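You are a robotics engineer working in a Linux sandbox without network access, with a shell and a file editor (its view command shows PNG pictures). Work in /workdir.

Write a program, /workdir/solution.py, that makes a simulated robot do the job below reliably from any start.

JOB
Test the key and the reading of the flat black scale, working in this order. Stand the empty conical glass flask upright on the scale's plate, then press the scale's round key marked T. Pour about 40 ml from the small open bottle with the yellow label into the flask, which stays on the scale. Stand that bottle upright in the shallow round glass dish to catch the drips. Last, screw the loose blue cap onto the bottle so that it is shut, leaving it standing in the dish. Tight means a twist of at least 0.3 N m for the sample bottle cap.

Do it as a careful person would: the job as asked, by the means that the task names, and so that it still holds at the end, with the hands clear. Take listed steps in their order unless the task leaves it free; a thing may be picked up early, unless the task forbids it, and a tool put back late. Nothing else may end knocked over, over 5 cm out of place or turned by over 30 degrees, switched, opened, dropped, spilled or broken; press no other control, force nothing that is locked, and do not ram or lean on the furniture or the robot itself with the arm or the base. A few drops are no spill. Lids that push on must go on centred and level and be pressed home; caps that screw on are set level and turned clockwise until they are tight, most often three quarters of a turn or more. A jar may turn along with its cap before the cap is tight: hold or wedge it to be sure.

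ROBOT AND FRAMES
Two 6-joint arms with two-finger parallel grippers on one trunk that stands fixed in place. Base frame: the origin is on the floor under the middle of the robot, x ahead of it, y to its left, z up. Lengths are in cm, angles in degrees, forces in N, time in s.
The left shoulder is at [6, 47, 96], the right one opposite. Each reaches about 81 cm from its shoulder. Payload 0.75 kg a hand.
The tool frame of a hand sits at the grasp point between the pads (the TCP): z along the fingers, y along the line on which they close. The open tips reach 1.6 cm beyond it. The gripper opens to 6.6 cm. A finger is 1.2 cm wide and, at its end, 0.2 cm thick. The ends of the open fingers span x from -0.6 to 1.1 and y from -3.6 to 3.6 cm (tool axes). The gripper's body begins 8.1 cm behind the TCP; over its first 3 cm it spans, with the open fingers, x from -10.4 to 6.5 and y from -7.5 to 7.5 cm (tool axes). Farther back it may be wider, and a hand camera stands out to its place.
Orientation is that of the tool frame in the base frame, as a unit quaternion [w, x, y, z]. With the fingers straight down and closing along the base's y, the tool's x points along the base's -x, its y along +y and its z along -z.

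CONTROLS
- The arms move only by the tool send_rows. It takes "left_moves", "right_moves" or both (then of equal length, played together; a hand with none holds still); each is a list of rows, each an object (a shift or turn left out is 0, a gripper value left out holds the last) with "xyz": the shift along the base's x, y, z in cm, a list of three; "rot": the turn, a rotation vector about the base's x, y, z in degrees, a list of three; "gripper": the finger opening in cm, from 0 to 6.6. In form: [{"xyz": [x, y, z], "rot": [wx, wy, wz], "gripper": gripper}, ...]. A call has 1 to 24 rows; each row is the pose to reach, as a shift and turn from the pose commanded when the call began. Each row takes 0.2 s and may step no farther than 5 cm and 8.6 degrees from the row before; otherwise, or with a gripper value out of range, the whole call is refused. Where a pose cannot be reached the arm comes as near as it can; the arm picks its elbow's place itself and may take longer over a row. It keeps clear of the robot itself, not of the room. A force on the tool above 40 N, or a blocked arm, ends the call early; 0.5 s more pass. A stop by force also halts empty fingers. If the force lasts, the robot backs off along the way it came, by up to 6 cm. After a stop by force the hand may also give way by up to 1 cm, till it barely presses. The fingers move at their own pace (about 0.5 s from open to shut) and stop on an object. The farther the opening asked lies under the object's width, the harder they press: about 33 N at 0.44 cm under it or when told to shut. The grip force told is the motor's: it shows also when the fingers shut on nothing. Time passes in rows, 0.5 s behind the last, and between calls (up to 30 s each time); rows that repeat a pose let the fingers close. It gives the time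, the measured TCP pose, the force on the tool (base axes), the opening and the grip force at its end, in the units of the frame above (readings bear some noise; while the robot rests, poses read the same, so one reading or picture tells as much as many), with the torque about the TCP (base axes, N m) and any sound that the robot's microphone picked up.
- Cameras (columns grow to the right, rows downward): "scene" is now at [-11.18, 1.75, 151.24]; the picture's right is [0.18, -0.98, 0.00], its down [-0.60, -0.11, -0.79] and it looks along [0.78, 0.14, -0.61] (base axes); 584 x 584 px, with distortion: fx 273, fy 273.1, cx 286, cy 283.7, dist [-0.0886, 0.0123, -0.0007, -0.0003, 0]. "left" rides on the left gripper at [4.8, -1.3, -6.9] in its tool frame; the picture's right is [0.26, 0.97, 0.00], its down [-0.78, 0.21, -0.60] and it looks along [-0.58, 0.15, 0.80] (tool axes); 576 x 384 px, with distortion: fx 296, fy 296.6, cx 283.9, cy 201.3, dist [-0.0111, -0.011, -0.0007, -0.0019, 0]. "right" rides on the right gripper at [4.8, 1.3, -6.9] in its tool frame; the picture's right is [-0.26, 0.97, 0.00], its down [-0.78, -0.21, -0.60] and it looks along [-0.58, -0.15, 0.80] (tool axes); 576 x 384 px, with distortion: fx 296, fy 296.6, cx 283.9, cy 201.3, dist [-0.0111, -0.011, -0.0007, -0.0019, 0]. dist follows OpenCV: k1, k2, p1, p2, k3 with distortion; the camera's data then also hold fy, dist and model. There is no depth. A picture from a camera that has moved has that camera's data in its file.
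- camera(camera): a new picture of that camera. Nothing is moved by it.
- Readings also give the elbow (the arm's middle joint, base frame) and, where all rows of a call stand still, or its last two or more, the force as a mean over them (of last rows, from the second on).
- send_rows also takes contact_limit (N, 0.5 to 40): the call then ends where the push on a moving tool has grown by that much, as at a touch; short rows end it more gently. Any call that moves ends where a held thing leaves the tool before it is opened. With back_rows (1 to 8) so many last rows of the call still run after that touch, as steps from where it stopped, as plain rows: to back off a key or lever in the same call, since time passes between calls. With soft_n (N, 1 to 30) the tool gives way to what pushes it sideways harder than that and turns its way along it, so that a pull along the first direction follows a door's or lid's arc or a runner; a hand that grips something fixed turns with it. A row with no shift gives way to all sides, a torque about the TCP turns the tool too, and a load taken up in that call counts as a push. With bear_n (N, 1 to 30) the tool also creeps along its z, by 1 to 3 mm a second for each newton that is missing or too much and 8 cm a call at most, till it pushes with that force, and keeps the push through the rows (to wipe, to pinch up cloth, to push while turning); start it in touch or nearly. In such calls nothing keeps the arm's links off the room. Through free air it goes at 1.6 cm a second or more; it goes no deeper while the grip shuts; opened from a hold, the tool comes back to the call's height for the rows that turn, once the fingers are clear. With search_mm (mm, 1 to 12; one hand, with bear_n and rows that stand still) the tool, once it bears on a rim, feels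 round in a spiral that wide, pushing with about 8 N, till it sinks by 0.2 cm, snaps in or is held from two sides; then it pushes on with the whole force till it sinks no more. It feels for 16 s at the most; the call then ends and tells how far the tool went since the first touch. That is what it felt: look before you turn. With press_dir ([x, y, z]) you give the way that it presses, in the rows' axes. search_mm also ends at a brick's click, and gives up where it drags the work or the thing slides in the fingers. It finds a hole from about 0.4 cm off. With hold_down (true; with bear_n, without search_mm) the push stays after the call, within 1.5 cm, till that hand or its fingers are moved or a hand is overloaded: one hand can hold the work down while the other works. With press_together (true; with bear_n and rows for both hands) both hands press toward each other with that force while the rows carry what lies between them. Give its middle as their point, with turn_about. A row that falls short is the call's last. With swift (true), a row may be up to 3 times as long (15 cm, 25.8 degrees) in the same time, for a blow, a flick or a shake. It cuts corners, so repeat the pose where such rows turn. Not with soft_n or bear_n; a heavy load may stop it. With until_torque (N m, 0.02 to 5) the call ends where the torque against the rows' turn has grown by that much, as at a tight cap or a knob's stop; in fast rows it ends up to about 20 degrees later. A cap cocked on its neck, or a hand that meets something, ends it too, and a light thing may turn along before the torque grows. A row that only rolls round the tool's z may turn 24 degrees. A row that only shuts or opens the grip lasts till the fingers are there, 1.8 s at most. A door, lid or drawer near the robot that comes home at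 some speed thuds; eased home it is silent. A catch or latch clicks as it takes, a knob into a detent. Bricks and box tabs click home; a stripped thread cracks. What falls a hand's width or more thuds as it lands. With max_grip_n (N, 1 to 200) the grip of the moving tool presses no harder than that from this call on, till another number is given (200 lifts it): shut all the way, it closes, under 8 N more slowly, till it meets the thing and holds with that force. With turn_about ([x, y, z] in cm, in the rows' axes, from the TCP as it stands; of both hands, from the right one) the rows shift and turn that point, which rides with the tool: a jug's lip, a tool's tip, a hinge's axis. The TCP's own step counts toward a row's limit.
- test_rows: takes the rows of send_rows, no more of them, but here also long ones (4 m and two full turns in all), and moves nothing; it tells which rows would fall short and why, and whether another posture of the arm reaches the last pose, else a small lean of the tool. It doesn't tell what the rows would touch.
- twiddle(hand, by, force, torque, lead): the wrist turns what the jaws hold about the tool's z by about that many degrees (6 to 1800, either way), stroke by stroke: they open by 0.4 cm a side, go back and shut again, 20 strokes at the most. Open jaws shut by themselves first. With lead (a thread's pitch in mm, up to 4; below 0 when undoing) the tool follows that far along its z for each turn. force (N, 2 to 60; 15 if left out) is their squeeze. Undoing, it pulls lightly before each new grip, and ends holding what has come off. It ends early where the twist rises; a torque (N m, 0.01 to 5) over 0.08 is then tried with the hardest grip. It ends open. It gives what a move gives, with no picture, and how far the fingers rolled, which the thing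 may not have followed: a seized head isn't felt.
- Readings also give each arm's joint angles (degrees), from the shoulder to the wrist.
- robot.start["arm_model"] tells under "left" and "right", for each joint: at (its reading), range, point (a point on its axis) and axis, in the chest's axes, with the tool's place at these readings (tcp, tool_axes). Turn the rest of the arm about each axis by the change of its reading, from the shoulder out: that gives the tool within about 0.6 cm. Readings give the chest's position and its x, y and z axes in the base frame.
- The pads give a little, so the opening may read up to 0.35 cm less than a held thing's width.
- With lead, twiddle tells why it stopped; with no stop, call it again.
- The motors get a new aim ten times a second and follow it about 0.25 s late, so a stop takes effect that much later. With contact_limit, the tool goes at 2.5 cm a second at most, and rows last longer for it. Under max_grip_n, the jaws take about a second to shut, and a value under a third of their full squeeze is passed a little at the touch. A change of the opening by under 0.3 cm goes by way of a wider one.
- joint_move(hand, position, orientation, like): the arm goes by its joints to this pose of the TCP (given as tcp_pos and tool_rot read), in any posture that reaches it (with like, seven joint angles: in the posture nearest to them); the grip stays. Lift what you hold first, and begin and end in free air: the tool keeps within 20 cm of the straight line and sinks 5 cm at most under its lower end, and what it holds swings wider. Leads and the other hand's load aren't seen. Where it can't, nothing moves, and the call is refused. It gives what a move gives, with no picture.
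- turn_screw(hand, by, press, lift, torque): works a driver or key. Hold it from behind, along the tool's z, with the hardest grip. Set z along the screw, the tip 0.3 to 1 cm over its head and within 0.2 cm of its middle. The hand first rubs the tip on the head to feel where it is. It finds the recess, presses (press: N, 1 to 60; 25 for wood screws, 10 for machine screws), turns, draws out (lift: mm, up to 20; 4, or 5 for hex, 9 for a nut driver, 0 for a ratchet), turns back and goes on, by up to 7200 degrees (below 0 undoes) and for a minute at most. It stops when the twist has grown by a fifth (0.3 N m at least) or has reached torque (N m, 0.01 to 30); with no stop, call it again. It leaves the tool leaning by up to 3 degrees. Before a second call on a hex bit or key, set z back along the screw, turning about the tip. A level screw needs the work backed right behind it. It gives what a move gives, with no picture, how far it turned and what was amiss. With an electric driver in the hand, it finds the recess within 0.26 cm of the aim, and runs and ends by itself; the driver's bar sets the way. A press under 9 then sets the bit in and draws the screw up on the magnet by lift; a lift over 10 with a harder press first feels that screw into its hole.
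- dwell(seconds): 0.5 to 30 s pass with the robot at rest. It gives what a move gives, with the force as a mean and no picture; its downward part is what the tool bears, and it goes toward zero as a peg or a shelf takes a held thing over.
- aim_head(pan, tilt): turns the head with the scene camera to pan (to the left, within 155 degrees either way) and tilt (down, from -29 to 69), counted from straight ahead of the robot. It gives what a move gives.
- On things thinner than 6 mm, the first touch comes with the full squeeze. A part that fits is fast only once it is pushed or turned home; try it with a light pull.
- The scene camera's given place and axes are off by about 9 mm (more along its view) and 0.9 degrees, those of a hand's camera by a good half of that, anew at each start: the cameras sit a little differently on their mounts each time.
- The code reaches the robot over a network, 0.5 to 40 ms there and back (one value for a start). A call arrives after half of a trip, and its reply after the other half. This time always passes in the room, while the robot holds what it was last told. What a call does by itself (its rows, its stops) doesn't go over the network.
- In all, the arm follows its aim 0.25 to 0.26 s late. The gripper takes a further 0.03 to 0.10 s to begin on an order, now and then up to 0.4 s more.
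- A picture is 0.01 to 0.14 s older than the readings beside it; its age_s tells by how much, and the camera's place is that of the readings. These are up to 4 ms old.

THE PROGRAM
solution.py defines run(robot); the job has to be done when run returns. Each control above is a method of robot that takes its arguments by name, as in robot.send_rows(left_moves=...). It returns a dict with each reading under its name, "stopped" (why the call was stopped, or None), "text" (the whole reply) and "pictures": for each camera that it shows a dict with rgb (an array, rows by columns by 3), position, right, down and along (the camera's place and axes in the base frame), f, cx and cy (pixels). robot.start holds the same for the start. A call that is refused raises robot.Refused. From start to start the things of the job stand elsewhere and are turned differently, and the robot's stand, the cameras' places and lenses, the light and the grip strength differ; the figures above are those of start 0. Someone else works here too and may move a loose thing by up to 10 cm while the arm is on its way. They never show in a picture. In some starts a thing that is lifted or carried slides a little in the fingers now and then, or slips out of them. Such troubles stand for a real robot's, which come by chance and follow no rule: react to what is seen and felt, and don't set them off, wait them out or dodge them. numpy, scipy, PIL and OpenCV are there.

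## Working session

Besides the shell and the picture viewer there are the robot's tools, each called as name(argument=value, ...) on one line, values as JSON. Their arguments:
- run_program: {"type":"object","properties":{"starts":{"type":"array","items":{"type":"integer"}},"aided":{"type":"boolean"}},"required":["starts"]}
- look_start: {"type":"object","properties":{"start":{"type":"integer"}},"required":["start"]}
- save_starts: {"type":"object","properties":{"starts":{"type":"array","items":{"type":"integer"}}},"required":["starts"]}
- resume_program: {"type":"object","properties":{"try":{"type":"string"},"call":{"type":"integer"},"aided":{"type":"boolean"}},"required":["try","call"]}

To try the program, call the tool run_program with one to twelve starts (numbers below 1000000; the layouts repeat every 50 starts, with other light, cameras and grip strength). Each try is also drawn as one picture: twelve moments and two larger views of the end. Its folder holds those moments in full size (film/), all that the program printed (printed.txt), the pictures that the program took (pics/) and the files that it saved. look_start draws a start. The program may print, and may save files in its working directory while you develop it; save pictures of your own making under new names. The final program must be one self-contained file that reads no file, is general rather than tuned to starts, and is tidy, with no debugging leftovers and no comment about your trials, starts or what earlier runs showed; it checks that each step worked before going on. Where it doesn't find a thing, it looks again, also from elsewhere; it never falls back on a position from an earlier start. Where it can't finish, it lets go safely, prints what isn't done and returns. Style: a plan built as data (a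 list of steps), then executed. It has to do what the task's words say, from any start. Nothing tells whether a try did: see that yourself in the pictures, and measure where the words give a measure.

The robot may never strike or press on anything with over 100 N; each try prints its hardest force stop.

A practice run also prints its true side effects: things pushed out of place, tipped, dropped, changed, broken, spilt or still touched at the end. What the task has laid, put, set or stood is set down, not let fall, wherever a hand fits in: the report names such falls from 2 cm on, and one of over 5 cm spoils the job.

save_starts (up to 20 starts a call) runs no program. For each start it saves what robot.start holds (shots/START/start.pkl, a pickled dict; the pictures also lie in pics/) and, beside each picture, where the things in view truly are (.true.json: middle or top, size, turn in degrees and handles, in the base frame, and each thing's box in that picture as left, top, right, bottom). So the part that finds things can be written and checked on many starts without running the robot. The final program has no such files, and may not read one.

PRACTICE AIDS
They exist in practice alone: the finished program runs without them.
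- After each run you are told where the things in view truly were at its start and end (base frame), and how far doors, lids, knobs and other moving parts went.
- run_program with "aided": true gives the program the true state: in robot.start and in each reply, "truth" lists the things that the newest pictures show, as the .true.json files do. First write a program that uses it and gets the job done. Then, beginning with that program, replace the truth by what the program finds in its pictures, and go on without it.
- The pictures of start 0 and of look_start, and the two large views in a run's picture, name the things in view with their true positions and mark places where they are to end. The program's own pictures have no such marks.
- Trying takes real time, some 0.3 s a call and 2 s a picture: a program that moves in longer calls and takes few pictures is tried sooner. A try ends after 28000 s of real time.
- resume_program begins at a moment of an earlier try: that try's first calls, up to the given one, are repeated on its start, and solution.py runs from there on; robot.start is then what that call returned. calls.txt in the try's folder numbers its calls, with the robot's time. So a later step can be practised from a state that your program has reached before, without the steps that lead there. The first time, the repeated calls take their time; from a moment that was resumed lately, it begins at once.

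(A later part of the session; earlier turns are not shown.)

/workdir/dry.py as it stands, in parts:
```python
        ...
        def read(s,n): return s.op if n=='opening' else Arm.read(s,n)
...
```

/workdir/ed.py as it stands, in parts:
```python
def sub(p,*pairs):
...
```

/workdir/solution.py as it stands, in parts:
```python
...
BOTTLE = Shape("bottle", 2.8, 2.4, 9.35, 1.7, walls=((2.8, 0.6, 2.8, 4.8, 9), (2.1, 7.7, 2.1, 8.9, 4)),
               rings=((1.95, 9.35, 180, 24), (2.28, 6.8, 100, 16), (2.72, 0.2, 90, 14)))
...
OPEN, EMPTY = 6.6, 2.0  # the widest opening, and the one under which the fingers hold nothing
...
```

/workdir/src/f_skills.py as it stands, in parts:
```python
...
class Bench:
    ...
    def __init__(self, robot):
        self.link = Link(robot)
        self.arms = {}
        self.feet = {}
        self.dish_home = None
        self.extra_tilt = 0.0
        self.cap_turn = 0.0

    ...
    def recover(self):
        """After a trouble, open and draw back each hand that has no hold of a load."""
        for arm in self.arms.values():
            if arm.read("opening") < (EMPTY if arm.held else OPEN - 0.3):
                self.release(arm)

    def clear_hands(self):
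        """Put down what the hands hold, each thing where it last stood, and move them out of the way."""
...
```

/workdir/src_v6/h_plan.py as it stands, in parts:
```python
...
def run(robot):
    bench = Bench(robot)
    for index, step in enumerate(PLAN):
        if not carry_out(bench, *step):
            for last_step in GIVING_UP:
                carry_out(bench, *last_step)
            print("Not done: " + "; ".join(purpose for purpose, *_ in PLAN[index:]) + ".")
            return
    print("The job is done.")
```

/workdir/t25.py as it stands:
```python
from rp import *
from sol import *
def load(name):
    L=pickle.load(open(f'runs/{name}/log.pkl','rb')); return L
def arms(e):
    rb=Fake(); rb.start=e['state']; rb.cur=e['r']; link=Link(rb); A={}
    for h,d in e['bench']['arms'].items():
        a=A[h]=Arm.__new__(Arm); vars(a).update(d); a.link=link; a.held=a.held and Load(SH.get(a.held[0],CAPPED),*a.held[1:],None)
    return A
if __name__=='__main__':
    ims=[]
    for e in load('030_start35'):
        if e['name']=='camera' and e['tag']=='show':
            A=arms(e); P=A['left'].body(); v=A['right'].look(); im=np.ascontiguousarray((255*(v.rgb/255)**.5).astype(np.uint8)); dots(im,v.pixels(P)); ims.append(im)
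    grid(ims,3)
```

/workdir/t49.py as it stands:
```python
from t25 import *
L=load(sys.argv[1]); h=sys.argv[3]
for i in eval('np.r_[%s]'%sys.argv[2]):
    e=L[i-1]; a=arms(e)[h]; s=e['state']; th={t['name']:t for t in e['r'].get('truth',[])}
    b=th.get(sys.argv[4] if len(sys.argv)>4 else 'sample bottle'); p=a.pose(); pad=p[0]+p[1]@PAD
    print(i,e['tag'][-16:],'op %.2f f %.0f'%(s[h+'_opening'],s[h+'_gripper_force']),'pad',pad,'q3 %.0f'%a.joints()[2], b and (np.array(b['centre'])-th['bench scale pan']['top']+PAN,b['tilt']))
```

run_program(starts=[40,41,90,91,141,92,93,94,95,96,98,99], aided=true)

```text
start 40: the program ran to its end; ended at 544 s after 327 calls; force stops 0; side effects: spilled 5 ml or g; something was spilt; picture: runs/049_start40/film.png
truly, at the start (base frame, cm): conical flask middle [37.9, 15.0, 97.2], turned 78.0 degrees; bench scale pan top [45.8, 0.0, 91.8], turned -90.0 degrees; bench scale tare button middle [35.4, -5.5, 91.9], slid to -0.0 (shut 0.0, open 0.2); sample bottle middle [50.7, -17.3, 94.7], turned 73.0 degrees; glass dish middle [35.0, -19.5, 90.7], turned -180.0 degrees; hood light switch middle [45.9, 45.0, 130.0], turned to 14.0 degrees (shut -14.0, open 14.0); fan switch middle [45.9, 45.0, 137.0], turned to 14.0 degrees (shut -14.0, open 14.0); memory module middle [63.8, -45.9, 93.3], turned -116.0 degrees; memory module middle [62.9, -42.8, 91.9], turned -116.0 degrees; memory module middle [63.5, -44.0, 91.9], turned -116.0 degrees; memory module middle [64.9, -46.3, 92.0], turned -116.0 degrees; white vent plug middle [70.0, -45.0, 101.4], turned -90.0 degrees; slotted board rack middle [64.4, -44.7, 91.5], turned -116.0 degrees; white vent plug middle [70.8, -50.2, 103.4], turned -90.0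 degrees; bluish PTFE tubing middle [71.9, -43.5, 105.7]; flow cell middle [66.8, -57.8, 94.3], turned -112.0 degrees
truly, at the end (base frame, cm): conical flask middle [45.8, -0.1, 99.0], turned 74.0 degrees; bench scale pan top [45.8, 0.0, 91.8], turned -90.0 degrees; bench scale tare button middle [35.4, -5.5, 91.9], slid to -0.0 (shut 0.0, open 0.2); sample bottle middle [35.6, -19.9, 95.1], turned 52.0 degrees; glass dish middle [35.2, -19.6, 90.7], turned -179.0 degrees; sample bottle cap middle [35.6, -19.9, 98.9], turned -100.0 degrees; hood light switch middle [45.9, 45.0, 130.0], turned to 14.0 degrees (shut -14.0, open 14.0); fan switch middle [45.9, 45.0, 137.0], turned to 14.0 degrees (shut -14.0, open 14.0); waste bottle cap middle [66.5, 21.5, 106.4], turned -90.0 degrees; memory module middle [62.9, -42.8, 91.9], turned -116.0 degrees; bench scale middle [44.0, 0.0, 90.9], turned -90.0 degrees; memory module middle [63.5, -44.0, 91.9], turned -116.0 degrees; memory module middle [63.8, -45.9, 93.3], turned -116.0 degrees; waste bottle middle [66.5, 21.5, 98.6], turned -90.0 degrees; memory module middle [61.2, -14.5, 90.5], turned -85.0 degrees; wash bottle middle [67.6, 32.5, 100.5], turned -30.0 degrees
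truly, parts that move: bench scale tare button slides from 0 (shut) to 2 (open) mm: -0 at the start, -0 to 2 on the way, -0 at the end; hood light switch turns from -14 (shut) to 14 (open) degrees: 14 at the start, 14 to 14 on the way, 14 at the end; fan switch turns from -14 (shut) to 14 (open) degrees: 14 at the start, 14 to 14 on the way, 14 at the end
Could not pour about 40 ml into the flask: the right arm stopped in row 17 (right hand): the held thing left the tool; the commanded pose is now the measured one.
The scale shows 38 g.
The cap is tight after 353 degrees; the wrist reads 0.56 N m.
The flask stands on the scale, which shows 38 g.
The job is done.

start 41: the program ran to its end; ended at 585 s after 345 calls; force stops 0; side effects: none; picture: runs/049_start41/film.png
truly, at the start (base frame, cm): conical flask middle [47.6, 34.4, 97.2], turned 103.0 degrees; bench scale pan top [55.8, 5.0, 91.8], turned -90.0 degrees; bench scale tare button middle [45.4, -0.5, 91.9], slid to -0.0 (shut 0.0, open 0.2); sample bottle middle [56.7, -20.9, 94.7], turned 158.0 degrees; glass dish middle [54.4, -9.4, 90.7], turned -103.0 degrees; hood light switch middle [55.9, 50.0, 130.0], turned to 14.0 degrees (shut -14.0, open 14.0); fan switch middle [55.9, 50.0, 137.0], turned to 14.0 degrees (shut -14.0, open 14.0)
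truly, at the end (base frame, cm): conical flask middle [53.2, 2.6, 99.0], turned 76.0 degrees; bench scale pan top [55.8, 5.0, 91.8], turned -90.0 degrees; bench scale tare button middle [45.4, -0.5, 91.9], slid to -0.0 (shut 0.0, open 0.2); sample bottle middle [54.9, -9.4, 95.1], turned 167.0 degrees; glass dish middle [55.0, -9.2, 90.7], turned -111.0 degrees; sample bottle cap middle [54.9, -9.4, 98.9], turned -156.0 degrees; hood light switch middle [55.9, 50.0, 130.0], turned to 14.0 degrees (shut -14.0, open 14.0); fan switch middle [55.9, 50.0, 137.0], turned to 14.0 degrees (shut -14.0, open 14.0); waste bottle cap middle [76.5, 26.5, 106.4], turned -90.0 degrees; memory module middle [72.9, -37.8, 91.9], turned -116.0 degrees; bench scale middle [54.0, 5.0, 90.9], turned -90.0 degrees; memory module middle [73.5, -39.0, 91.9], turned -116.0 degrees; memory module middle [73.8, -40.9, 93.3], turned -116.0 degrees; waste bottle middle [76.5, 26.5, 98.6], turned -90.0 degrees; memory module middle [71.2, -9.5, 90.5], turned -85.0 degrees; wash bottle middle [77.6, 37.5, 100.5], turned -30.0 degrees
truly, parts that move: bench scale tare button slides from 0 (shut) to 2 (open) mm: -0 at the start, -0 to 1.9 on the way, -0 at the end; hood light switch turns from -14 (shut) to 14 (open) degrees: 14 at the start, 14 to 14 on the way, 14 at the end; fan switch turns from -14 (shut) to 14 (open) degrees: 14 at the start, 14 to 14 on the way, 14 at the end; stirrer speed dial turns from 0 (shut) to 270 (open) degrees: 0 at the start, 0 to 0 on the way, 0 at the end
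The scale shows 41 g.
The cap is tight after 387 degrees; the wrist reads 0.55 N m.
The flask stands on the scale, which shows 41 g.
The job is done.

start 90: the program ran to its end; ended at 506 s after 298 calls; force stops 0; side effects: none; picture: runs/049_start90/film.png
truly, at the start (base frame, cm): conical flask middle [37.9, 15.0, 97.2], turned 78.0 degrees; bench scale pan top [45.8, 0.0, 91.8], turned -90.0 degrees; bench scale tare button middle [35.4, -5.5, 91.9], slid to -0.0 (shut 0.0, open 0.2); sample bottle middle [50.7, -17.3, 94.7], turned 73.0 degrees; glass dish middle [35.0, -19.5, 90.7], turned -180.0 degrees; memory module middle [63.8, -45.9, 93.3], turned -116.0 degrees; memory module middle [62.9, -42.8, 91.9], turned -116.0 degrees; memory module middle [63.5, -44.0, 91.9], turned -116.0 degrees; memory module middle [64.9, -46.3, 92.0], turned -116.0 degrees; white vent plug middle [70.0, -45.0, 101.4], turned -90.0 degrees; slotted board rack middle [64.4, -44.7, 91.5], turned -116.0 degrees; white vent plug middle [70.8, -50.2, 103.4], turned -90.0 degrees; bluish PTFE tubing middle [71.9, -43.5, 105.7]; flow cell middle [66.8, -57.8, 94.3], turned -112.0 degrees; memory module middle [66.9, -44.7, 91.9], turned -116.0 degrees; blue ported cap middle [71.6, -50.8, 97.6], turned -90.0 degrees
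truly, at the end (base frame, cm): conical flask middle [45.9, 0.2, 99.0], turned 74.0 degrees; bench scale pan top [45.8, 0.0, 91.8], turned -90.0 degrees; bench scale tare button middle [35.4, -5.5, 91.9], slid to -0.0 (shut 0.0, open 0.2); sample bottle middle [35.1, -19.2, 95.1], turned 51.0 degrees; glass dish middle [35.0, -19.4, 90.7], turned -180.0 degrees; sample bottle cap middle [35.1, -19.2, 99.0], turned -101.0 degrees; waste bottle cap middle [66.5, 21.5, 106.4], turned -90.0 degrees; memory module middle [62.9, -42.8, 91.9], turned -116.0 degrees; bench scale middle [44.0, 0.0, 90.9], turned -90.0 degrees; memory module middle [63.5, -44.0, 91.9], turned -116.0 degrees; memory module middle [63.8, -45.9, 93.3], turned -116.0 degrees; waste bottle middle [66.5, 21.5, 98.6], turned -90.0 degrees; memory module middle [61.2, -14.5, 90.5], turned -85.0 degrees; wash bottle middle [67.6, 32.5, 100.5], turned -30.0 degrees; slotted board rack middle [64.4, -44.7, 91.5], turned -116.0 degrees; memory module middle [64.9, -46.3, 92.0], turned -116.0 degrees
truly, parts that move: bench scale tare button slides from 0 (shut) to 2 (open) mm: -0 at the start, -0 to 2 on the way, -0 at the end; hood light switch turns from -14 (shut) to 14 (open) degrees: 14 at the start, 14 to 14 on the way, 14 at the end; fan switch turns from -14 (shut) to 14 (open) degrees: 14 at the start, 14 to 14 on the way, 14 at the end; right waste cupboard door turns from 0 (shut) to 108 (open) degrees: 0 at the start, 0 to 0 on the way, 0 at the end
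The scale shows 41 g.
The cap is tight after 353 degrees; the wrist reads 0.56 N m.
The flask stands on the scale, which shows 41 g.
The job is done.

start 91: the program ran to its end; ended at 604 s after 365 calls; force stops 0; side effects: none; picture: runs/049_start91/film.png
truly, at the start (base frame, cm): conical flask middle [47.6, 34.4, 97.2], turned 103.0 degrees; bench scale pan top [55.8, 5.0, 91.8], turned -90.0 degrees; bench scale tare button middle [45.4, -0.5, 91.9], slid to -0.0 (shut 0.0, open 0.2); sample bottle middle [56.7, -20.9, 94.7], turned 158.0 degrees; glass dish middle [54.4, -9.4, 90.7], turned -103.0 degrees; hood light switch middle [55.9, 50.0, 130.0], turned to 14.0 degrees (shut -14.0, open 14.0); fan switch middle [55.9, 50.0, 137.0], turned to 14.0 degrees (shut -14.0, open 14.0)
truly, at the end (base frame, cm): conical flask middle [53.5, 2.1, 99.0], turned 87.0 degrees; bench scale pan top [55.8, 5.0, 91.8], turned -90.0 degrees; bench scale tare button middle [45.4, -0.5, 91.9], slid to -0.0 (shut 0.0, open 0.2); sample bottle middle [54.9, -9.2, 95.1], turned 167.0 degrees; glass dish middle [55.0, -9.2, 90.7], turned -101.0 degrees; sample bottle cap middle [54.9, -9.2, 98.9], turned -126.0 degrees; hood light switch middle [55.9, 50.0, 130.0], turned to 14.0 degrees (shut -14.0, open 14.0); fan switch middle [55.9, 50.0, 137.0], turned to 14.0 degrees (shut -14.0, open 14.0); waste bottle cap middle [76.5, 26.5, 106.4], turned -90.0 degrees; memory module middle [72.9, -37.8, 91.9], turned -116.0 degrees; bench scale middle [54.0, 5.0, 90.9], turned -90.0 degrees; memory module middle [73.5, -39.0, 91.9], turned -116.0 degrees; waste bottle middle [76.5, 26.5, 98.6], turned -90.0 degrees; memory module middle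 [73.8, -40.9, 93.3], turned -116.0 degrees; memory module middle [71.2, -9.5, 90.5], turned -85.0 degrees; wash bottle middle [77.6, 37.5, 100.5], turned -30.0 degrees
truly, parts that move: bench scale tare button slides from 0 (shut) to 2 (open) mm: -0 at the start, -0 to 1.5 on the way, -0 at the end; hood light switch turns from -14 (shut) to 14 (open) degrees: 14 at the start, 14 to 14 on the way, 14 at the end; fan switch turns from -14 (shut) to 14 (open) degrees: 14 at the start, 14 to 14 on the way, 14 at the end; right waste cupboard door turns from 0 (shut) to 108 (open) degrees: 0 at the start, 0 to 0 on the way, 0 at the end
Could not stand the flask on the scale: the flask is no longer where it was seen.
The scale shows 40 g.
The cap is tight after 356 degrees; the wrist reads 0.57 N m.
The flask stands on the scale, which shows 40 g.
The job is done.

start 141: the program ran to its end; ended at 579 s after 348 calls; force stops 0; side effects: none; picture: runs/049_start141/film.png
truly, at the start (base frame, cm): conical flask middle [47.6, 34.4, 97.2], turned 103.0 degrees; bench scale pan top [55.8, 5.0, 91.8], turned -90.0 degrees; bench scale tare button middle [45.4, -0.5, 91.9], slid to -0.0 (shut 0.0, open 0.2); sample bottle middle [56.7, -20.9, 94.7], turned 158.0 degrees; glass dish middle [54.4, -9.4, 90.7], turned -103.0 degrees; hood light switch middle [55.9, 50.0, 130.0], turned to 14.0 degrees (shut -14.0, open 14.0); fan switch middle [55.9, 50.0, 137.0], turned to 14.0 degrees (shut -14.0, open 14.0)
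truly, at the end (base frame, cm): conical flask middle [53.1, 2.6, 99.0], turned 76.0 degrees; bench scale pan top [55.8, 5.0, 91.8], turned -90.0 degrees; bench scale tare button middle [45.4, -0.5, 91.9], slid to -0.0 (shut 0.0, open 0.2); sample bottle middle [54.8, -9.4, 95.1], turned 174.0 degrees; glass dish middle [54.9, -9.2, 90.7], turned -105.0 degrees; sample bottle cap middle [54.8, -9.4, 99.0], turned -123.0 degrees; hood light switch middle [55.9, 50.0, 130.0], turned to 14.0 degrees (shut -14.0, open 14.0); fan switch middle [55.9, 50.0, 137.0], turned to 14.0 degrees (shut -14.0, open 14.0); waste bottle cap middle [76.5, 26.5, 106.4], turned -90.0 degrees; memory module middle [72.9, -37.8, 91.9], turned -116.0 degrees; bench scale middle [54.0, 5.0, 90.9], turned -90.0 degrees; memory module middle [73.5, -39.0, 91.9], turned -116.0 degrees; waste bottle middle [76.5, 26.5, 98.6], turned -90.0 degrees; memory module middle [73.8, -40.9, 93.3], turned -116.0 degrees; memory module middle [71.2, -9.5, 90.5], turned -85.0 degrees; wash bottle middle [77.6, 37.5, 100.5], turned -30.0 degrees
truly, parts that move: bench scale tare button slides from 0 (shut) to 2 (open) mm: -0 at the start, -0 to 2 on the way, -0 at the end; hood light switch turns from -14 (shut) to 14 (open) degrees: 14 at the start, 14 to 14 on the way, 14 at the end; fan switch turns from -14 (shut) to 14 (open) degrees: 14 at the start, 14 to 14 on the way, 14 at the end; stirrer speed dial turns from 0 (shut) to 270 (open) degrees: 0 at the start, 0 to 0 on the way, 0 at the end; right waste cupboard door turns from 0 (shut) to 108 (open) degrees: 0 at the start, 0 to 0 on the way, 0 at the end
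The scale shows 41 g.
The cap is tight after 352 degrees; the wrist reads 0.58 N m.
The flask stands on the scale, which shows 41 g.
The job is done.

start 92: the program ran to its end; ended at 573 s after 339 calls; force stops 0; side effects: none; picture: runs/049_start92/film.png
truly, at the start (base frame, cm): conical flask middle [50.9, 20.1, 97.2], turned 4.0 degrees; bench scale pan top [60.8, 0.0, 91.8], turned -90.0 degrees; bench scale tare button middle [50.4, -5.5, 91.9], slid to -0.0 (shut 0.0, open 0.2); sample bottle middle [65.7, -21.7, 94.7], turned -90.0 degrees; glass dish middle [47.3, -26.5, 90.7], turned -164.0 degrees; hood light switch middle [60.9, 45.0, 130.0], turned to 14.0 degrees (shut -14.0, open 14.0); fan switch middle [60.9, 45.0, 137.0], turned to 14.0 degrees (shut -14.0, open 14.0)
truly, at the end (base frame, cm): conical flask middle [58.2, -2.3, 99.0], turned -6.0 degrees; bench scale pan top [60.8, 0.0, 91.8], turned -90.0 degrees; bench scale tare button middle [50.4, -5.5, 91.9], slid to -0.0 (shut 0.0, open 0.2); sample bottle middle [47.8, -26.6, 95.1], turned -86.0 degrees; glass dish middle [47.5, -26.1, 90.7], turned -167.0 degrees; sample bottle cap middle [47.8, -26.6, 98.9], turned -105.0 degrees; hood light switch middle [60.9, 45.0, 130.0], turned to 14.0 degrees (shut -14.0, open 14.0); fan switch middle [60.9, 45.0, 137.0], turned to 14.0 degrees (shut -14.0, open 14.0); waste bottle cap middle [81.5, 21.5, 106.4], turned -90.0 degrees; memory module middle [77.9, -42.8, 91.9], turned -116.0 degrees; bench scale middle [59.0, 0.0, 90.9], turned -90.0 degrees; memory module middle [78.5, -44.0, 91.9], turned -116.0 degrees; waste bottle middle [81.5, 21.5, 98.6], turned -90.0 degrees; memory module middle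 [78.8, -45.9, 93.3], turned -116.0 degrees; wash bottle middle [82.6, 32.5, 100.5], turned -30.0 degrees; memory module middle [76.2, -14.5, 90.5], turned -85.0 degrees
truly, parts that move: bench scale tare button slides from 0 (shut) to 2 (open) mm: -0 at the start, -0 to 0.8 on the way, -0 at the end; hood light switch turns from -14 (shut) to 14 (open) degrees: 14 at the start, 14 to 14 on the way, 14 at the end; fan switch turns from -14 (shut) to 14 (open) degrees: 14 at the start, 14 to 14 on the way, 14 at the end; right waste cupboard door turns from 0 (shut) to 108 (open) degrees: 0 at the start, 0 to 0 on the way, 0 at the end
The scale shows 39 g.
The cap is tight after 354 degrees; the wrist reads 0.62 N m.
The flask stands on the scale, which shows 39 g.
The job is done.

start 93: the program ran to its end; ended at 526 s after 313 calls; force stops 0; side effects: none; picture: runs/049_start93/film.png
truly, at the start (base frame, cm): conical flask middle [44.7, 33.6, 97.2], turned -164.0 degrees; bench scale pan top [45.8, 10.0, 91.8], turned -90.0 degrees; bench scale tare button middle [35.4, 4.5, 91.9], slid to -0.0 (shut 0.0, open 0.2); sample bottle middle [49.4, -17.3, 94.7], turned 169.0 degrees; glass dish middle [30.4, -5.4, 90.7], turned 76.0 degrees; hood light switch middle [45.9, 55.0, 130.0], turned to 14.0 degrees (shut -14.0, open 14.0); fan switch middle [45.9, 55.0, 137.0], turned to 14.0 degrees (shut -14.0, open 14.0); waste bottle cap middle [66.5, 31.5, 106.4], turned -90.0 degrees; memory module middle [63.8, -35.9, 93.3], turned -116.0 degrees; flow cell middle [66.8, -47.8, 94.3], turned -112.0 degrees; laptop memory module middle [58.6, -65.7, 90.5], turned 72.0 degrees; thin PTFE tubing middle [68.2, -52.7, 97.2];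 memory module middle [60.1, -64.0, 90.2], turned -99.0 degrees; memory module middle [62.9, -32.8, 91.9], turned -116.0 degrees; memory module middle [63.5, -34.0, 91.9], turned -116.0 degrees; white vent plug middle [70.8, -40.2, 103.4], turned -90.0 degrees
truly, at the end (base frame, cm): conical flask middle [45.3, 9.4, 99.0], turned 180.0 degrees; bench scale pan top [45.8, 10.0, 91.8], turned -90.0 degrees; bench scale tare button middle [35.4, 4.5, 91.9], slid to -0.0 (shut 0.0, open 0.2); sample bottle middle [30.5, -4.7, 95.1], turned -170.0 degrees; glass dish middle [30.7, -5.2, 90.7], turned 76.0 degrees; sample bottle cap middle [30.5, -4.7, 99.0], turned -12.0 degrees; hood light switch middle [45.9, 55.0, 130.0], turned to 14.0 degrees (shut -14.0, open 14.0); fan switch middle [45.9, 55.0, 137.0], turned to 14.0 degrees (shut -14.0, open 14.0); waste bottle cap middle [66.5, 31.5, 106.4], turned -90.0 degrees; memory module middle [62.9, -32.8, 91.9], turned -116.0 degrees; bench scale middle [44.0, 10.0, 90.9], turned -90.0 degrees; memory module middle [63.5, -34.0, 91.9], turned -116.0 degrees; memory module middle [63.8, -35.9, 93.3], turned -116.0 degrees; waste bottle middle [66.5, 31.5, 98.6], turned -90.0 degrees; memory module middle [61.2, -4.5, 90.5], turned -85.0 degrees; wash bottle middle [67.6, 42.5, 100.5], turned -30.0 degrees
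truly, parts that move: bench scale tare button slides from 0 (shut) to 2 (open) mm: -0 at the start, -0 to 2 on the way, -0 at the end; hood light switch turns from -14 (shut) to 14 (open) degrees: 14 at the start, 14 to 14 on the way, 14 at the end; fan switch turns from -14 (shut) to 14 (open) degrees: 14 at the start, 14 to 14 on the way, 14 at the end; stirrer speed dial turns from 0 (shut) to 270 (open) degrees: 0 at the start, 0 to 0 on the way, 0 at the end; stirrer switch turns from -14 (shut) to 14 (open) degrees: -14 at the start, -14 to -14 on the way, -14 at the end; right waste cupboard door turns from 0 (shut) to 108 (open) degrees: 0 at the start, 0 to 0 on the way, 0 at the end
The scale shows 41 g.
The cap is tight after 358 degrees; the wrist reads 0.56 N m.
The flask stands on the scale, which shows 41 g.
The job is done.

start 94: the program ran to its end; ended at 585 s after 347 calls; force stops 0; side effects: none; picture: runs/049_start94/film.png
truly, at the start (base frame, cm): conical flask middle [41.8, 21.3, 97.2], turned 135.0 degrees; bench scale pan top [55.8, 5.0, 91.8], turned -90.0 degrees; bench scale tare button middle [45.4, -0.5, 91.9], slid to -0.0 (shut 0.0, open 0.2); sample bottle middle [58.0, -26.2, 94.7], turned 81.0 degrees; glass dish middle [48.6, -23.1, 90.7], turned -21.0 degrees; hood light switch middle [55.9, 50.0, 130.0], turned to 14.0 degrees (shut -14.0, open 14.0); fan switch middle [55.9, 50.0, 137.0], turned to 14.0 degrees (shut -14.0, open 14.0)
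truly, at the end (base frame, cm): conical flask middle [53.2, 2.7, 99.0], turned 127.0 degrees; bench scale pan top [55.8, 5.0, 91.8], turned -90.0 degrees; bench scale tare button middle [45.4, -0.5, 91.9], slid to -0.0 (shut 0.0, open 0.2); sample bottle middle [49.3, -22.9, 95.1], turned 57.0 degrees; glass dish middle [48.7, -22.5, 90.7], turned -17.0 degrees; sample bottle cap middle [49.3, -22.9, 98.9], turned -110.0 degrees; hood light switch middle [55.9, 50.0, 130.0], turned to 14.0 degrees (shut -14.0, open 14.0); fan switch middle [55.9, 50.0, 137.0], turned to 14.0 degrees (shut -14.0, open 14.0); waste bottle cap middle [76.5, 26.5, 106.4], turned -90.0 degrees; memory module middle [72.9, -37.8, 91.9], turned -116.0 degrees; bench scale middle [54.0, 5.0, 90.9], turned -90.0 degrees; memory module middle [73.5, -39.0, 91.9], turned -116.0 degrees; waste bottle middle [76.5, 26.5, 98.6], turned -90.0 degrees; memory module middle [73.8, -40.9, 93.3], turned -116.0 degrees; memory module middle [71.2, -9.5, 90.5], turned -85.0 degrees; wash bottle middle [77.6, 37.5, 100.5], turned -30.0 degrees
truly, parts that move: bench scale tare button slides from 0 (shut) to 2 (open) mm: -0 at the start, -0 to 1.4 on the way, -0 at the end; hood light switch turns from -14 (shut) to 14 (open) degrees: 14 at the start, 14 to 14 on the way, 14 at the end; fan switch turns from -14 (shut) to 14 (open) degrees: 14 at the start, 14 to 14 on the way, 14 at the end; right waste cupboard door turns from 0 (shut) to 108 (open) degrees: 0 at the start, 0 to 0 on the way, 0 at the end
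The scale shows 39 g.
The cap is tight after 355 degrees; the wrist reads 0.58 N m.
The flask stands on the scale, which shows 39 g.
The job is done.

start 95: the program ran to its end; ended at 514 s after 312 calls; force stops 0; side effects: none; picture: runs/049_start95/film.png
truly, at the start (base frame, cm): conical flask middle [57.4, 21.2, 97.2], turned 47.0 degrees; bench scale pan top [55.8, 5.0, 91.8], turned -90.0 degrees; bench scale tare button middle [45.4, -0.5, 91.9], slid to -0.0 (shut 0.0, open 0.2); sample bottle middle [60.5, -12.1, 94.7], turned 16.0 degrees; glass dish middle [36.8, -21.6, 90.7], turned -47.0 degrees; hood light switch middle [55.9, 50.0, 130.0], turned to 14.0 degrees (shut -14.0, open 14.0); fan switch middle [55.9, 50.0, 137.0], turned to 14.0 degrees (shut -14.0, open 14.0)
truly, at the end (base frame, cm): conical flask middle [53.3, 2.5, 99.0], turned 25.0 degrees; bench scale pan top [55.8, 5.0, 91.8], turned -90.0 degrees; bench scale tare button middle [45.4, -0.5, 91.9], slid to -0.0 (shut 0.0, open 0.2); sample bottle middle [37.7, -21.1, 95.1], turned 26.0 degrees; glass dish middle [37.1, -21.4, 90.7], turned -47.0 degrees; sample bottle cap middle [37.7, -21.1, 98.9], turned -107.0 degrees; hood light switch middle [55.9, 50.0, 130.0], turned to 14.0 degrees (shut -14.0, open 14.0); fan switch middle [55.9, 50.0, 137.0], turned to 14.0 degrees (shut -14.0, open 14.0); waste bottle cap middle [76.5, 26.5, 106.4], turned -90.0 degrees; memory module middle [72.9, -37.8, 91.9], turned -116.0 degrees; bench scale middle [54.0, 5.0, 90.9], turned -90.0 degrees; memory module middle [73.5, -39.0, 91.9], turned -116.0 degrees; memory module middle [73.8, -40.9, 93.3], turned -116.0 degrees; waste bottle middle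 [76.5, 26.5, 98.6], turned -90.0 degrees; memory module middle [71.2, -9.5, 90.5], turned -85.0 degrees; wash bottle middle [77.6, 37.5, 100.5], turned -30.0 degrees
truly, parts that move: bench scale tare button slides from 0 (shut) to 2 (open) mm: -0 at the start, -0 to 2 on the way, -0 at the end; hood light switch turns from -14 (shut) to 14 (open) degrees: 14 at the start, 14 to 14 on the way, 14 at the end; fan switch turns from -14 (shut) to 14 (open) degrees: 14 at the start, 14 to 14 on the way, 14 at the end; stirrer speed dial turns from 0 (shut) to 270 (open) degrees: 0 at the start, 0 to 0 on the way, 0 at the end; stirrer switch turns from -14 (shut) to 14 (open) degrees: -14 at the start, -14 to -14 on the way, -14 at the end; right waste cupboard door turns from 0 (shut) to 108 (open) degrees: 0 at the start, 0 to 0 on the way, 0 at the end
Could not stand the flask on the scale: the flask is no longer where it was seen.
The scale shows 39 g.
The cap is tight after 355 degrees; the wrist reads 0.58 N m.
The flask stands on the scale, which shows 39 g.
The job is done.

start 96: the program ran to its end; ended at 582 s after 347 calls; force stops 0; side effects: none; picture: runs/049_start96/film.png
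truly, at the start (base frame, cm): conical flask middle [50.7, 25.8, 97.2], turned -7.0 degrees; bench scale pan top [55.8, -5.0, 91.8], turned -90.0 degrees; sample bottle middle [56.7, -33.6, 94.7], turned 52.0 degrees; glass dish middle [42.2, -30.2, 90.7], turned 178.0 degrees; hood light switch middle [55.9, 40.0, 130.0], turned to 14.0 degrees (shut -14.0, open 14.0); fan switch middle [55.9, 40.0, 137.0], turned to 14.0 degrees (shut -14.0, open 14.0); sample bottle cap middle [37.5, -10.0, 91.2], turned -90.0 degrees
truly, at the end (base frame, cm): conical flask middle [55.8, -4.8, 99.0], turned -30.0 degrees; bench scale pan top [55.8, -5.0, 91.8], turned -90.0 degrees; bench scale tare button middle [45.4, -10.5, 91.9], slid to -0.0 (shut 0.0, open 0.2); sample bottle middle [42.6, -30.6, 95.1], turned 25.0 degrees; glass dish middle [42.5, -30.1, 90.7], turned -178.0 degrees; sample bottle cap middle [42.6, -30.6, 98.9], turned -115.0 degrees; hood light switch middle [55.9, 40.0, 130.0], turned to 14.0 degrees (shut -14.0, open 14.0); fan switch middle [55.9, 40.0, 137.0], turned to 14.0 degrees (shut -14.0, open 14.0); waste bottle cap middle [76.5, 16.5, 106.4], turned -90.0 degrees; memory module middle [72.9, -47.8, 91.9], turned -116.0 degrees; bench scale middle [54.0, -5.0, 90.9], turned -90.0 degrees; memory module middle [73.5, -49.0, 91.9], turned -116.0 degrees; waste bottle middle [76.5, 16.5, 98.6], turned -90.0 degrees; memory module middle [73.8, -50.9, 93.3], turned -116.0 degrees; memory module middle [71.2, -19.5, 90.5], turned -85.0 degrees; wash bottle middle [77.6, 27.5, 100.5], turned -30.0 degrees
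truly, parts that move: hood light switch turns from -14 (shut) to 14 (open) degrees: 14 at the start, 14 to 14 on the way, 14 at the end; fan switch turns from -14 (shut) to 14 (open) degrees: 14 at the start, 14 to 14 on the way, 14 at the end; bench scale tare button slides from 0 (shut) to 2 (open) mm: -0 at the start, -0 to 0.9 on the way, -0 at the end; stirrer speed dial turns from 0 (shut) to 270 (open) degrees: 0 at the start, 0 to 0 on the way, 0 at the end; right waste cupboard door turns from 0 (shut) to 108 (open) degrees: 0 at the start, 0 to 0 on the way, 0 at the end
The scale shows 40 g.
The cap is tight after 362 degrees; the wrist reads 0.55 N m.
The flask stands on the scale, which shows 40 g.
The job is done.

start 98: the program ran to its end; ended at 611 s after 362 calls; force stops 0; side effects: none; picture: runs/049_start98/film.png
truly, at the start (base frame, cm): conical flask middle [49.6, 22.3, 97.2], turned 88.0 degrees; bench scale pan top [60.8, 0.0, 91.8], turned -90.0 degrees; bench scale tare button middle [50.4, -5.5, 91.9], slid to -0.0 (shut 0.0, open 0.2); sample bottle middle [59.0, -26.7, 94.7], turned 172.0 degrees; glass dish middle [44.7, -24.8, 90.7], turned 58.0 degrees; hood light switch middle [60.9, 45.0, 130.0], turned to 14.0 degrees (shut -14.0, open 14.0); fan switch middle [60.9, 45.0, 137.0], turned to 14.0 degrees (shut -14.0, open 14.0)
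truly, at the end (base frame, cm): conical flask middle [58.5, -2.3, 99.0], turned 75.0 degrees; bench scale pan top [60.8, 0.0, 91.8], turned -90.0 degrees; bench scale tare button middle [50.4, -5.5, 91.9], slid to -0.0 (shut 0.0, open 0.2); sample bottle middle [45.1, -25.0, 95.1], turned 144.0 degrees; glass dish middle [45.0, -24.4, 90.7], turned 61.0 degrees; sample bottle cap middle [45.1, -25.0, 98.9], turned -177.0 degrees; hood light switch middle [60.9, 45.0, 130.0], turned to 14.0 degrees (shut -14.0, open 14.0); fan switch middle [60.9, 45.0, 137.0], turned to 14.0 degrees (shut -14.0, open 14.0); waste bottle cap middle [81.5, 21.5, 106.4], turned -90.0 degrees; memory module middle [77.9, -42.8, 91.9], turned -116.0 degrees; bench scale middle [59.0, 0.0, 90.9], turned -90.0 degrees; memory module middle [78.5, -44.0, 91.9], turned -116.0 degrees; memory module middle [78.8, -45.9, 93.3], turned -116.0 degrees; waste bottle middle [81.5, 21.5, 98.6], turned -90.0 degrees; memory module middle [76.2, -14.5, 90.5], turned -85.0 degrees; wash bottle middle [82.6, 32.5, 100.5], turned -30.0 degrees
truly, parts that move: bench scale tare button slides from 0 (shut) to 2 (open) mm: -0 at the start, -0 to 2 on the way, -0 at the end; hood light switch turns from -14 (shut) to 14 (open) degrees: 14 at the start, 14 to 14 on the way, 14 at the end; fan switch turns from -14 (shut) to 14 (open) degrees: 14 at the start, 14 to 14 on the way, 14 at the end; right waste cupboard door turns from 0 (shut) to 108 (open) degrees: 0 at the start, 0 to 0 on the way, 0 at the end
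The scale shows 38 g.
The cap is tight after 431 degrees; the wrist reads 0.56 N m.
The flask stands on the scale, which shows 38 g.
The job is done.

start 99: the program ran to its end; ended at 594 s after 360 calls; force stops 0; side effects: none; picture: runs/049_start99/film.png
truly, at the start (base frame, cm): conical flask middle [47.3, 34.4, 97.2], turned -142.0 degrees; bench scale pan top [55.8, 5.0, 91.8], turned -90.0 degrees; sample bottle middle [52.3, -22.4, 94.7], turned -39.0 degrees; glass dish middle [41.6, -10.7, 90.7], turned 92.0 degrees; hood light switch middle [55.9, 50.0, 130.0], turned to 14.0 degrees (shut -14.0, open 14.0); fan switch middle [55.9, 50.0, 137.0], turned to 14.0 degrees (shut -14.0, open 14.0)
truly, at the end (base frame, cm): conical flask middle [53.2, 2.5, 99.0], turned -171.0 degrees; bench scale pan top [55.8, 5.0, 91.8], turned -90.0 degrees; bench scale tare button middle [45.4, -0.5, 91.9], slid to -0.0 (shut 0.0, open 0.2); sample bottle middle [41.8, -10.2, 95.1], turned -21.0 degrees; glass dish middle [41.7, -10.3, 90.7], turned 92.0 degrees; sample bottle cap middle [41.8, -10.2, 98.9], turned -73.0 degrees; hood light switch middle [55.9, 50.0, 130.0], turned to 14.0 degrees (shut -14.0, open 14.0); fan switch middle [55.9, 50.0, 137.0], turned to 14.0 degrees (shut -14.0, open 14.0); waste bottle cap middle [76.5, 26.5, 106.4], turned -90.0 degrees; memory module middle [72.9, -37.8, 91.9], turned -116.0 degrees; bench scale middle [54.0, 5.0, 90.9], turned -90.0 degrees; memory module middle [73.5, -39.0, 91.9], turned -116.0 degrees; memory module middle [73.8, -40.9, 93.3], turned -116.0 degrees; waste bottle middle [76.5, 26.5, 98.6], turned -90.0 degrees; memory module middle [71.2, -9.5, 90.5],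 turned -85.0 degrees; wash bottle middle [77.6, 37.5, 100.5], turned -30.0 degrees
truly, parts that move: hood light switch turns from -14 (shut) to 14 (open) degrees: 14 at the start, 14 to 14 on the way, 14 at the end; fan switch turns from -14 (shut) to 14 (open) degrees: 14 at the start, 14 to 14 on the way, 14 at the end; bench scale tare button slides from 0 (shut) to 2 (open) mm: -0 at the start, -0 to 2 on the way, -0 at the end; stirrer switch turns from -14 (shut) to 14 (open) degrees: -14 at the start, -14 to -14 on the way, -14 at the end; stirrer speed dial turns from 0 (shut) to 270 (open) degrees: 0 at the start, 0 to 0 on the way, 0 at the end; right waste cupboard door turns from 0 (shut) to 108 (open) degrees: 0 at the start, 0 to 0 on the way, 0 at the end
The scale shows 42 g.
The cap is tight after 352 degrees; the wrist reads 0.64 N m.
The flask stands on the scale, which shows 42 g.
The job is done.
```

```bash
cd /workdir; grep -B3 -A3 "STOPPED" runs/049_start40/notes.txt | cut -c1-170; k=$(grep -m1 STOPPED runs/049_start40/notes.txt | cut -d' ' -f1); python3 t49.py 049_start40 $((k-4)):$((k+2)) right; python3 t53.py '049*' | grep -v '^  '; grep -h "TROUBLE\|STOPPED\|REFUSED\|EXTRA" runs/049_*/notes.txt | cut -c1-150 | head
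```

```text
116 199s   exact pour/pick/take 3 [0.2  0.01 0.07]
120 202s   held bottle err [0.19 0.38 0.02] tilt 0.27 0 op 5.4 rel [15.7  2.1  7.3]
120 202s   fit bottle 0.84 [-0. -0.  0.]
121 207s STOPPED pour/play stopped in row 17 (right hand): the held thing left the tool; the commanded pose is now the measured one
121 207s HEARD pour/play thud
121 207s TROUBLE the right arm stopped in row 17 (right hand): the held thing left the tool; the commanded pose is now the measured one
121 207s STEP pour
117 r/pick/take/grip op 5.40 f 31 pad [  7.07 -16.97   3.03] q3 113 (array([  6.7, -17.4,   4.7]), 0)
118 ake/look_at_load op 5.40 f 31 pad [  7.07 -16.97   3.03] q3 113 (array([  6.7, -17.4,   4.7]), 0)
119 pour/pick/play op 5.40 f 31 pad [  6.98 -16.9    6.38] q3 111 (array([  6.7, -17.4,   8. ]), 0)
120 oad/look_at_load op 5.40 f 31 pad [  6.98 -16.9    6.38] q3 111 (array([  6.7, -17.4,   8. ]), 0)
121 pour/play op 0.00 f 22 pad [  6.96 -16.94  18.23] q3 99 (array([  6.6, -15.8,   4.7]), 0)
122 ver/release/play op 0.00 f 22 pad [  6.94 -16.95  18.2 ] q3 99 (array([  6.6, -15.8,   4.7]), 0)
('flask', '-') 44 vis [0.74 0.85 1.   1.   1.  ] score [0.48 0.51 0.56 0.58] err [0.19 0.41] dist [29.11 33.99 42.04]
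('bottle', '-') 25 vis [1. 1. 1. 1. 1.] score [0.41 0.45 0.49 0.54] err [0.17 0.33] dist [22.89 24.21 28.72]
('dish', 'bottle') 12 vis [0.83 0.84 0.91 1.   1.  ] score [0.42 0.44 0.5  0.52] err [0.22 0.33] dist [26.91 27.96 32.96]
('cap', '-') 12 vis [1. 1. 1. 1. 1.] score [0.51 0.51 0.51 0.53] err [0.06 0.12] dist [15.9  17.19 23.37]
('bottle', 'cap') 12 vis [1. 1. 1. 1. 1.] score [0.46 0.47 0.52 0.55] err [0.19 0.25] dist [27.61 28.59 30.25]
('capped bottle', '-') 52 vis [1. 1. 1. 1. 1.] score [0.5  0.51 0.54 0.55] err [0.09 0.26] dist [24.09 25.43 38.79]
('shut bottle', '-') 28 vis [1. 1. 1. 1. 1.] score [0.49 0.5  0.53 0.55] err [0.08 0.14] dist [23.76 24.81 28.55]
121 207s STOPPED pour/play stopped in row 17 (right hand): the held thing left the tool; the commanded pose is now the measured one
121 207s TROUBLE the right arm stopped in row 17 (right hand): the held thing left the tool; the commanded pose is now the measured one
60 116s TROUBLE the flask is no longer where it was seen
60 116s TROUBLE the flask is no longer where it was seen
```

```bash
cd /workdir; python3 - <<'E'
from ed import sub
sub('src/f_skills.py',
('''        self.dish_home = None
''','''        self.dropped = []
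        self.dish_home = None
'''),
('''            if arm.read("opening") < (EMPTY if arm.held else OPEN - 0.3):
''','''            if arm.read("opening") < (EMPTY if arm.held else OPEN - 0.3):
                if arm.held:
                    self.dropped.append(arm.held.shape)
'''))
sub('src/h_plan.py',('''    print("The job is done.")''','''    print("All steps are done.")
    for shape in bench.dropped:
        print(f"But the {shape.name} fell from the fingers" + (" and may have spilt." if shape is BOTTLE else "."))'''))
E
./build.sh devtail.py; N=TROUBLE python3 dry.py 0:50 4 | cut -c1-200 | head -5; ./final.sh; python3 -m py_compile solution.py && sha1sum solution.py; python3 -m pyflakes solution.py 2>&1 | head; awk 'length>120' solution.py | wc -l; grep -n "note\b\|truth\|open(" solution.py; diff runs/046_start40/solution.py solution.py | grep '^>' | cut -c3- | head -120
```

```text
a323a6f1742f028ea0b0da3fd30d0c0eaa0070b4  solution.py
python3.13: No module named pyflakes
0
def upright_pitch(axis):
    """The hand's pitch at which an axis in the tool frame is upright."""
    return np.degrees(np.arctan2(-axis[2], -axis[0]))


SCALE_TOP, SCALE_RIM, SCALE_CORNER = 1.8, 1.7, 2.2
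    def lean(self, feet):
        """Its turn from upright at each place: it leans outward where the scale's edge is under its foot."""
        core = np.r_[SCALE_HALF - SCALE_CORNER, 0]
        beyond = level(feet - feet.clip(-core, core))
        gap = norm(beyond)[..., None] - SCALE_CORNER
        angle = np.degrees(np.arctan2(SCALE_TOP, gap + self.radius)) * (gap > 0) * (gap < self.radius - 0.5)
        return angle * np.cross(UP, unit(beyond))

    def axis(self, foot):
        return rotation(self.lean(foot)) @ UP

        """Points of its lines and their directions when it stands at each of the places."""
        turns = rotation(self.lean(feet))
        eyes = (eye - feet)[:, None] @ turns
        above, away, front = eyes[..., 2:], norm(level(eyes))[..., None], unit(level(eyes))
            points.append(r * spoke + z * UP)
            points.append(r * (np.cos(angle) * front + np.sin(angle) * side) + z * UP)
        points, directions = (np.concatenate(part, 1) @ turns.transpose(0, 2, 1) for part in (points, directions))
        return feet[:, None] + points, directions
    """The foot of the standing shape that fits best at or near one of the places, and its score."""
        view = self.first_view = View(link.robot.start["pictures"][hand])
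        return self.posture(foot, upright_pitch(self.held.axis), yaw, 0, self.held.foot)
    def shown(self, q, shape, foot):
        """The share of a standing thing's outline that the camera would show from a posture."""
        view = self.placed(self.first_view, *self.pose(q), self.load())
        return sample(view.free, view.pixels(shape.outline(foot[None], view.place)[0]), 0).mean()

    FLASK: list(product((42, 32, 22, 14, 53), YAWS[FLASK], (12.0,))),
        self.dropped = []
        """The places at the height of what lies below each: the table, the scale, its edge or the dish."""
        places[:, 2] = shape.radius * np.sin(np.radians(norm(shape.lean(places))))
    def roomiest(self, arm, make, options, but=(), enough=2.0, merit=ease):
        """The first option whose postures have enough room and merit, or else the one that has most."""
                spare = [min(self.room(arm, q, but), merit(q)) for q in make(*option)]
    def look_at(self, arm, shape, foot, yaw):
        """A picture of the place from close by, in which the fingers and their load hide little of it."""
        above, pitches = (14, (60, 45, 32)) if arm.holds(BOTTLE) else (9 if arm.held else 6, (75, 60, 45, 32))
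        options = product((yaw, 0), foot[2] + shape.height + above + np.array([0, 5, 10]), (0, 30), pitches)

        def postures(yaw, height, roll, pitch):
            return [arm.viewpoint(target, height, pitch, yaw, roll)]

        def merit(q):
            return min(ease(q), 3.3 * arm.shown(q, shape, foot) ** 2)

        self.go(arm, *postures(*self.roomiest(arm, postures, options, merit=merit)))
        """Where to look for a thing, and with what yaw."""
        for yaw in (0, 25, -25):
            yield self.feet.get(shape), yaw
            yield self.spot(arm, shape, [view]), 0
        for guess, yaw in self.guesses(arm, shape):
                view = self.look_at(arm, shape, guess, yaw)
    def approach(arm, shape, foot, pitch, yaw, height):
        final = arm.posture(foot + height * shape.axis(foot), pitch, yaw, offset=PAD)
            way = self.approach(arm, shape, foot, pitch, yaw, height)
            later = upright_pitch(shape.axis(foot) @ arm.pose(way[-1])[1])
            return way + [arm.posture(place + height * UP, later, yaw, offset=PAD) for place in bound_for]
        self.go(arm, self.approach(arm, shape, foot, *grasp)[0])
        *way, final = self.approach(arm, shape, foot, *grasp)[-3:]
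        axis = unit(shape.axis(foot) @ tool * [1, 0, 1])
        return Load(shape, (foot - tcp) @ tool * [1, 0, 1], axis, arm.look_at_load())
                if arm.held:
                    self.dropped.append(arm.held.shape)
                        upright_pitch(arm.held.axis) - lean, yaw, offset=near_edge) for lean, beyond, above in HOOKING]
            bench.roomiest(left, lambda *o: bench.approach(left, CAPPED, spot, *o)[-1:], STEADYING, bench.stack(foot))
    print("All steps are done.")
    for shape in bench.dropped:
        print(f"But the {shape.name} fell from the fingers" + (" and may have spilt." if shape is BOTTLE else "."))
```

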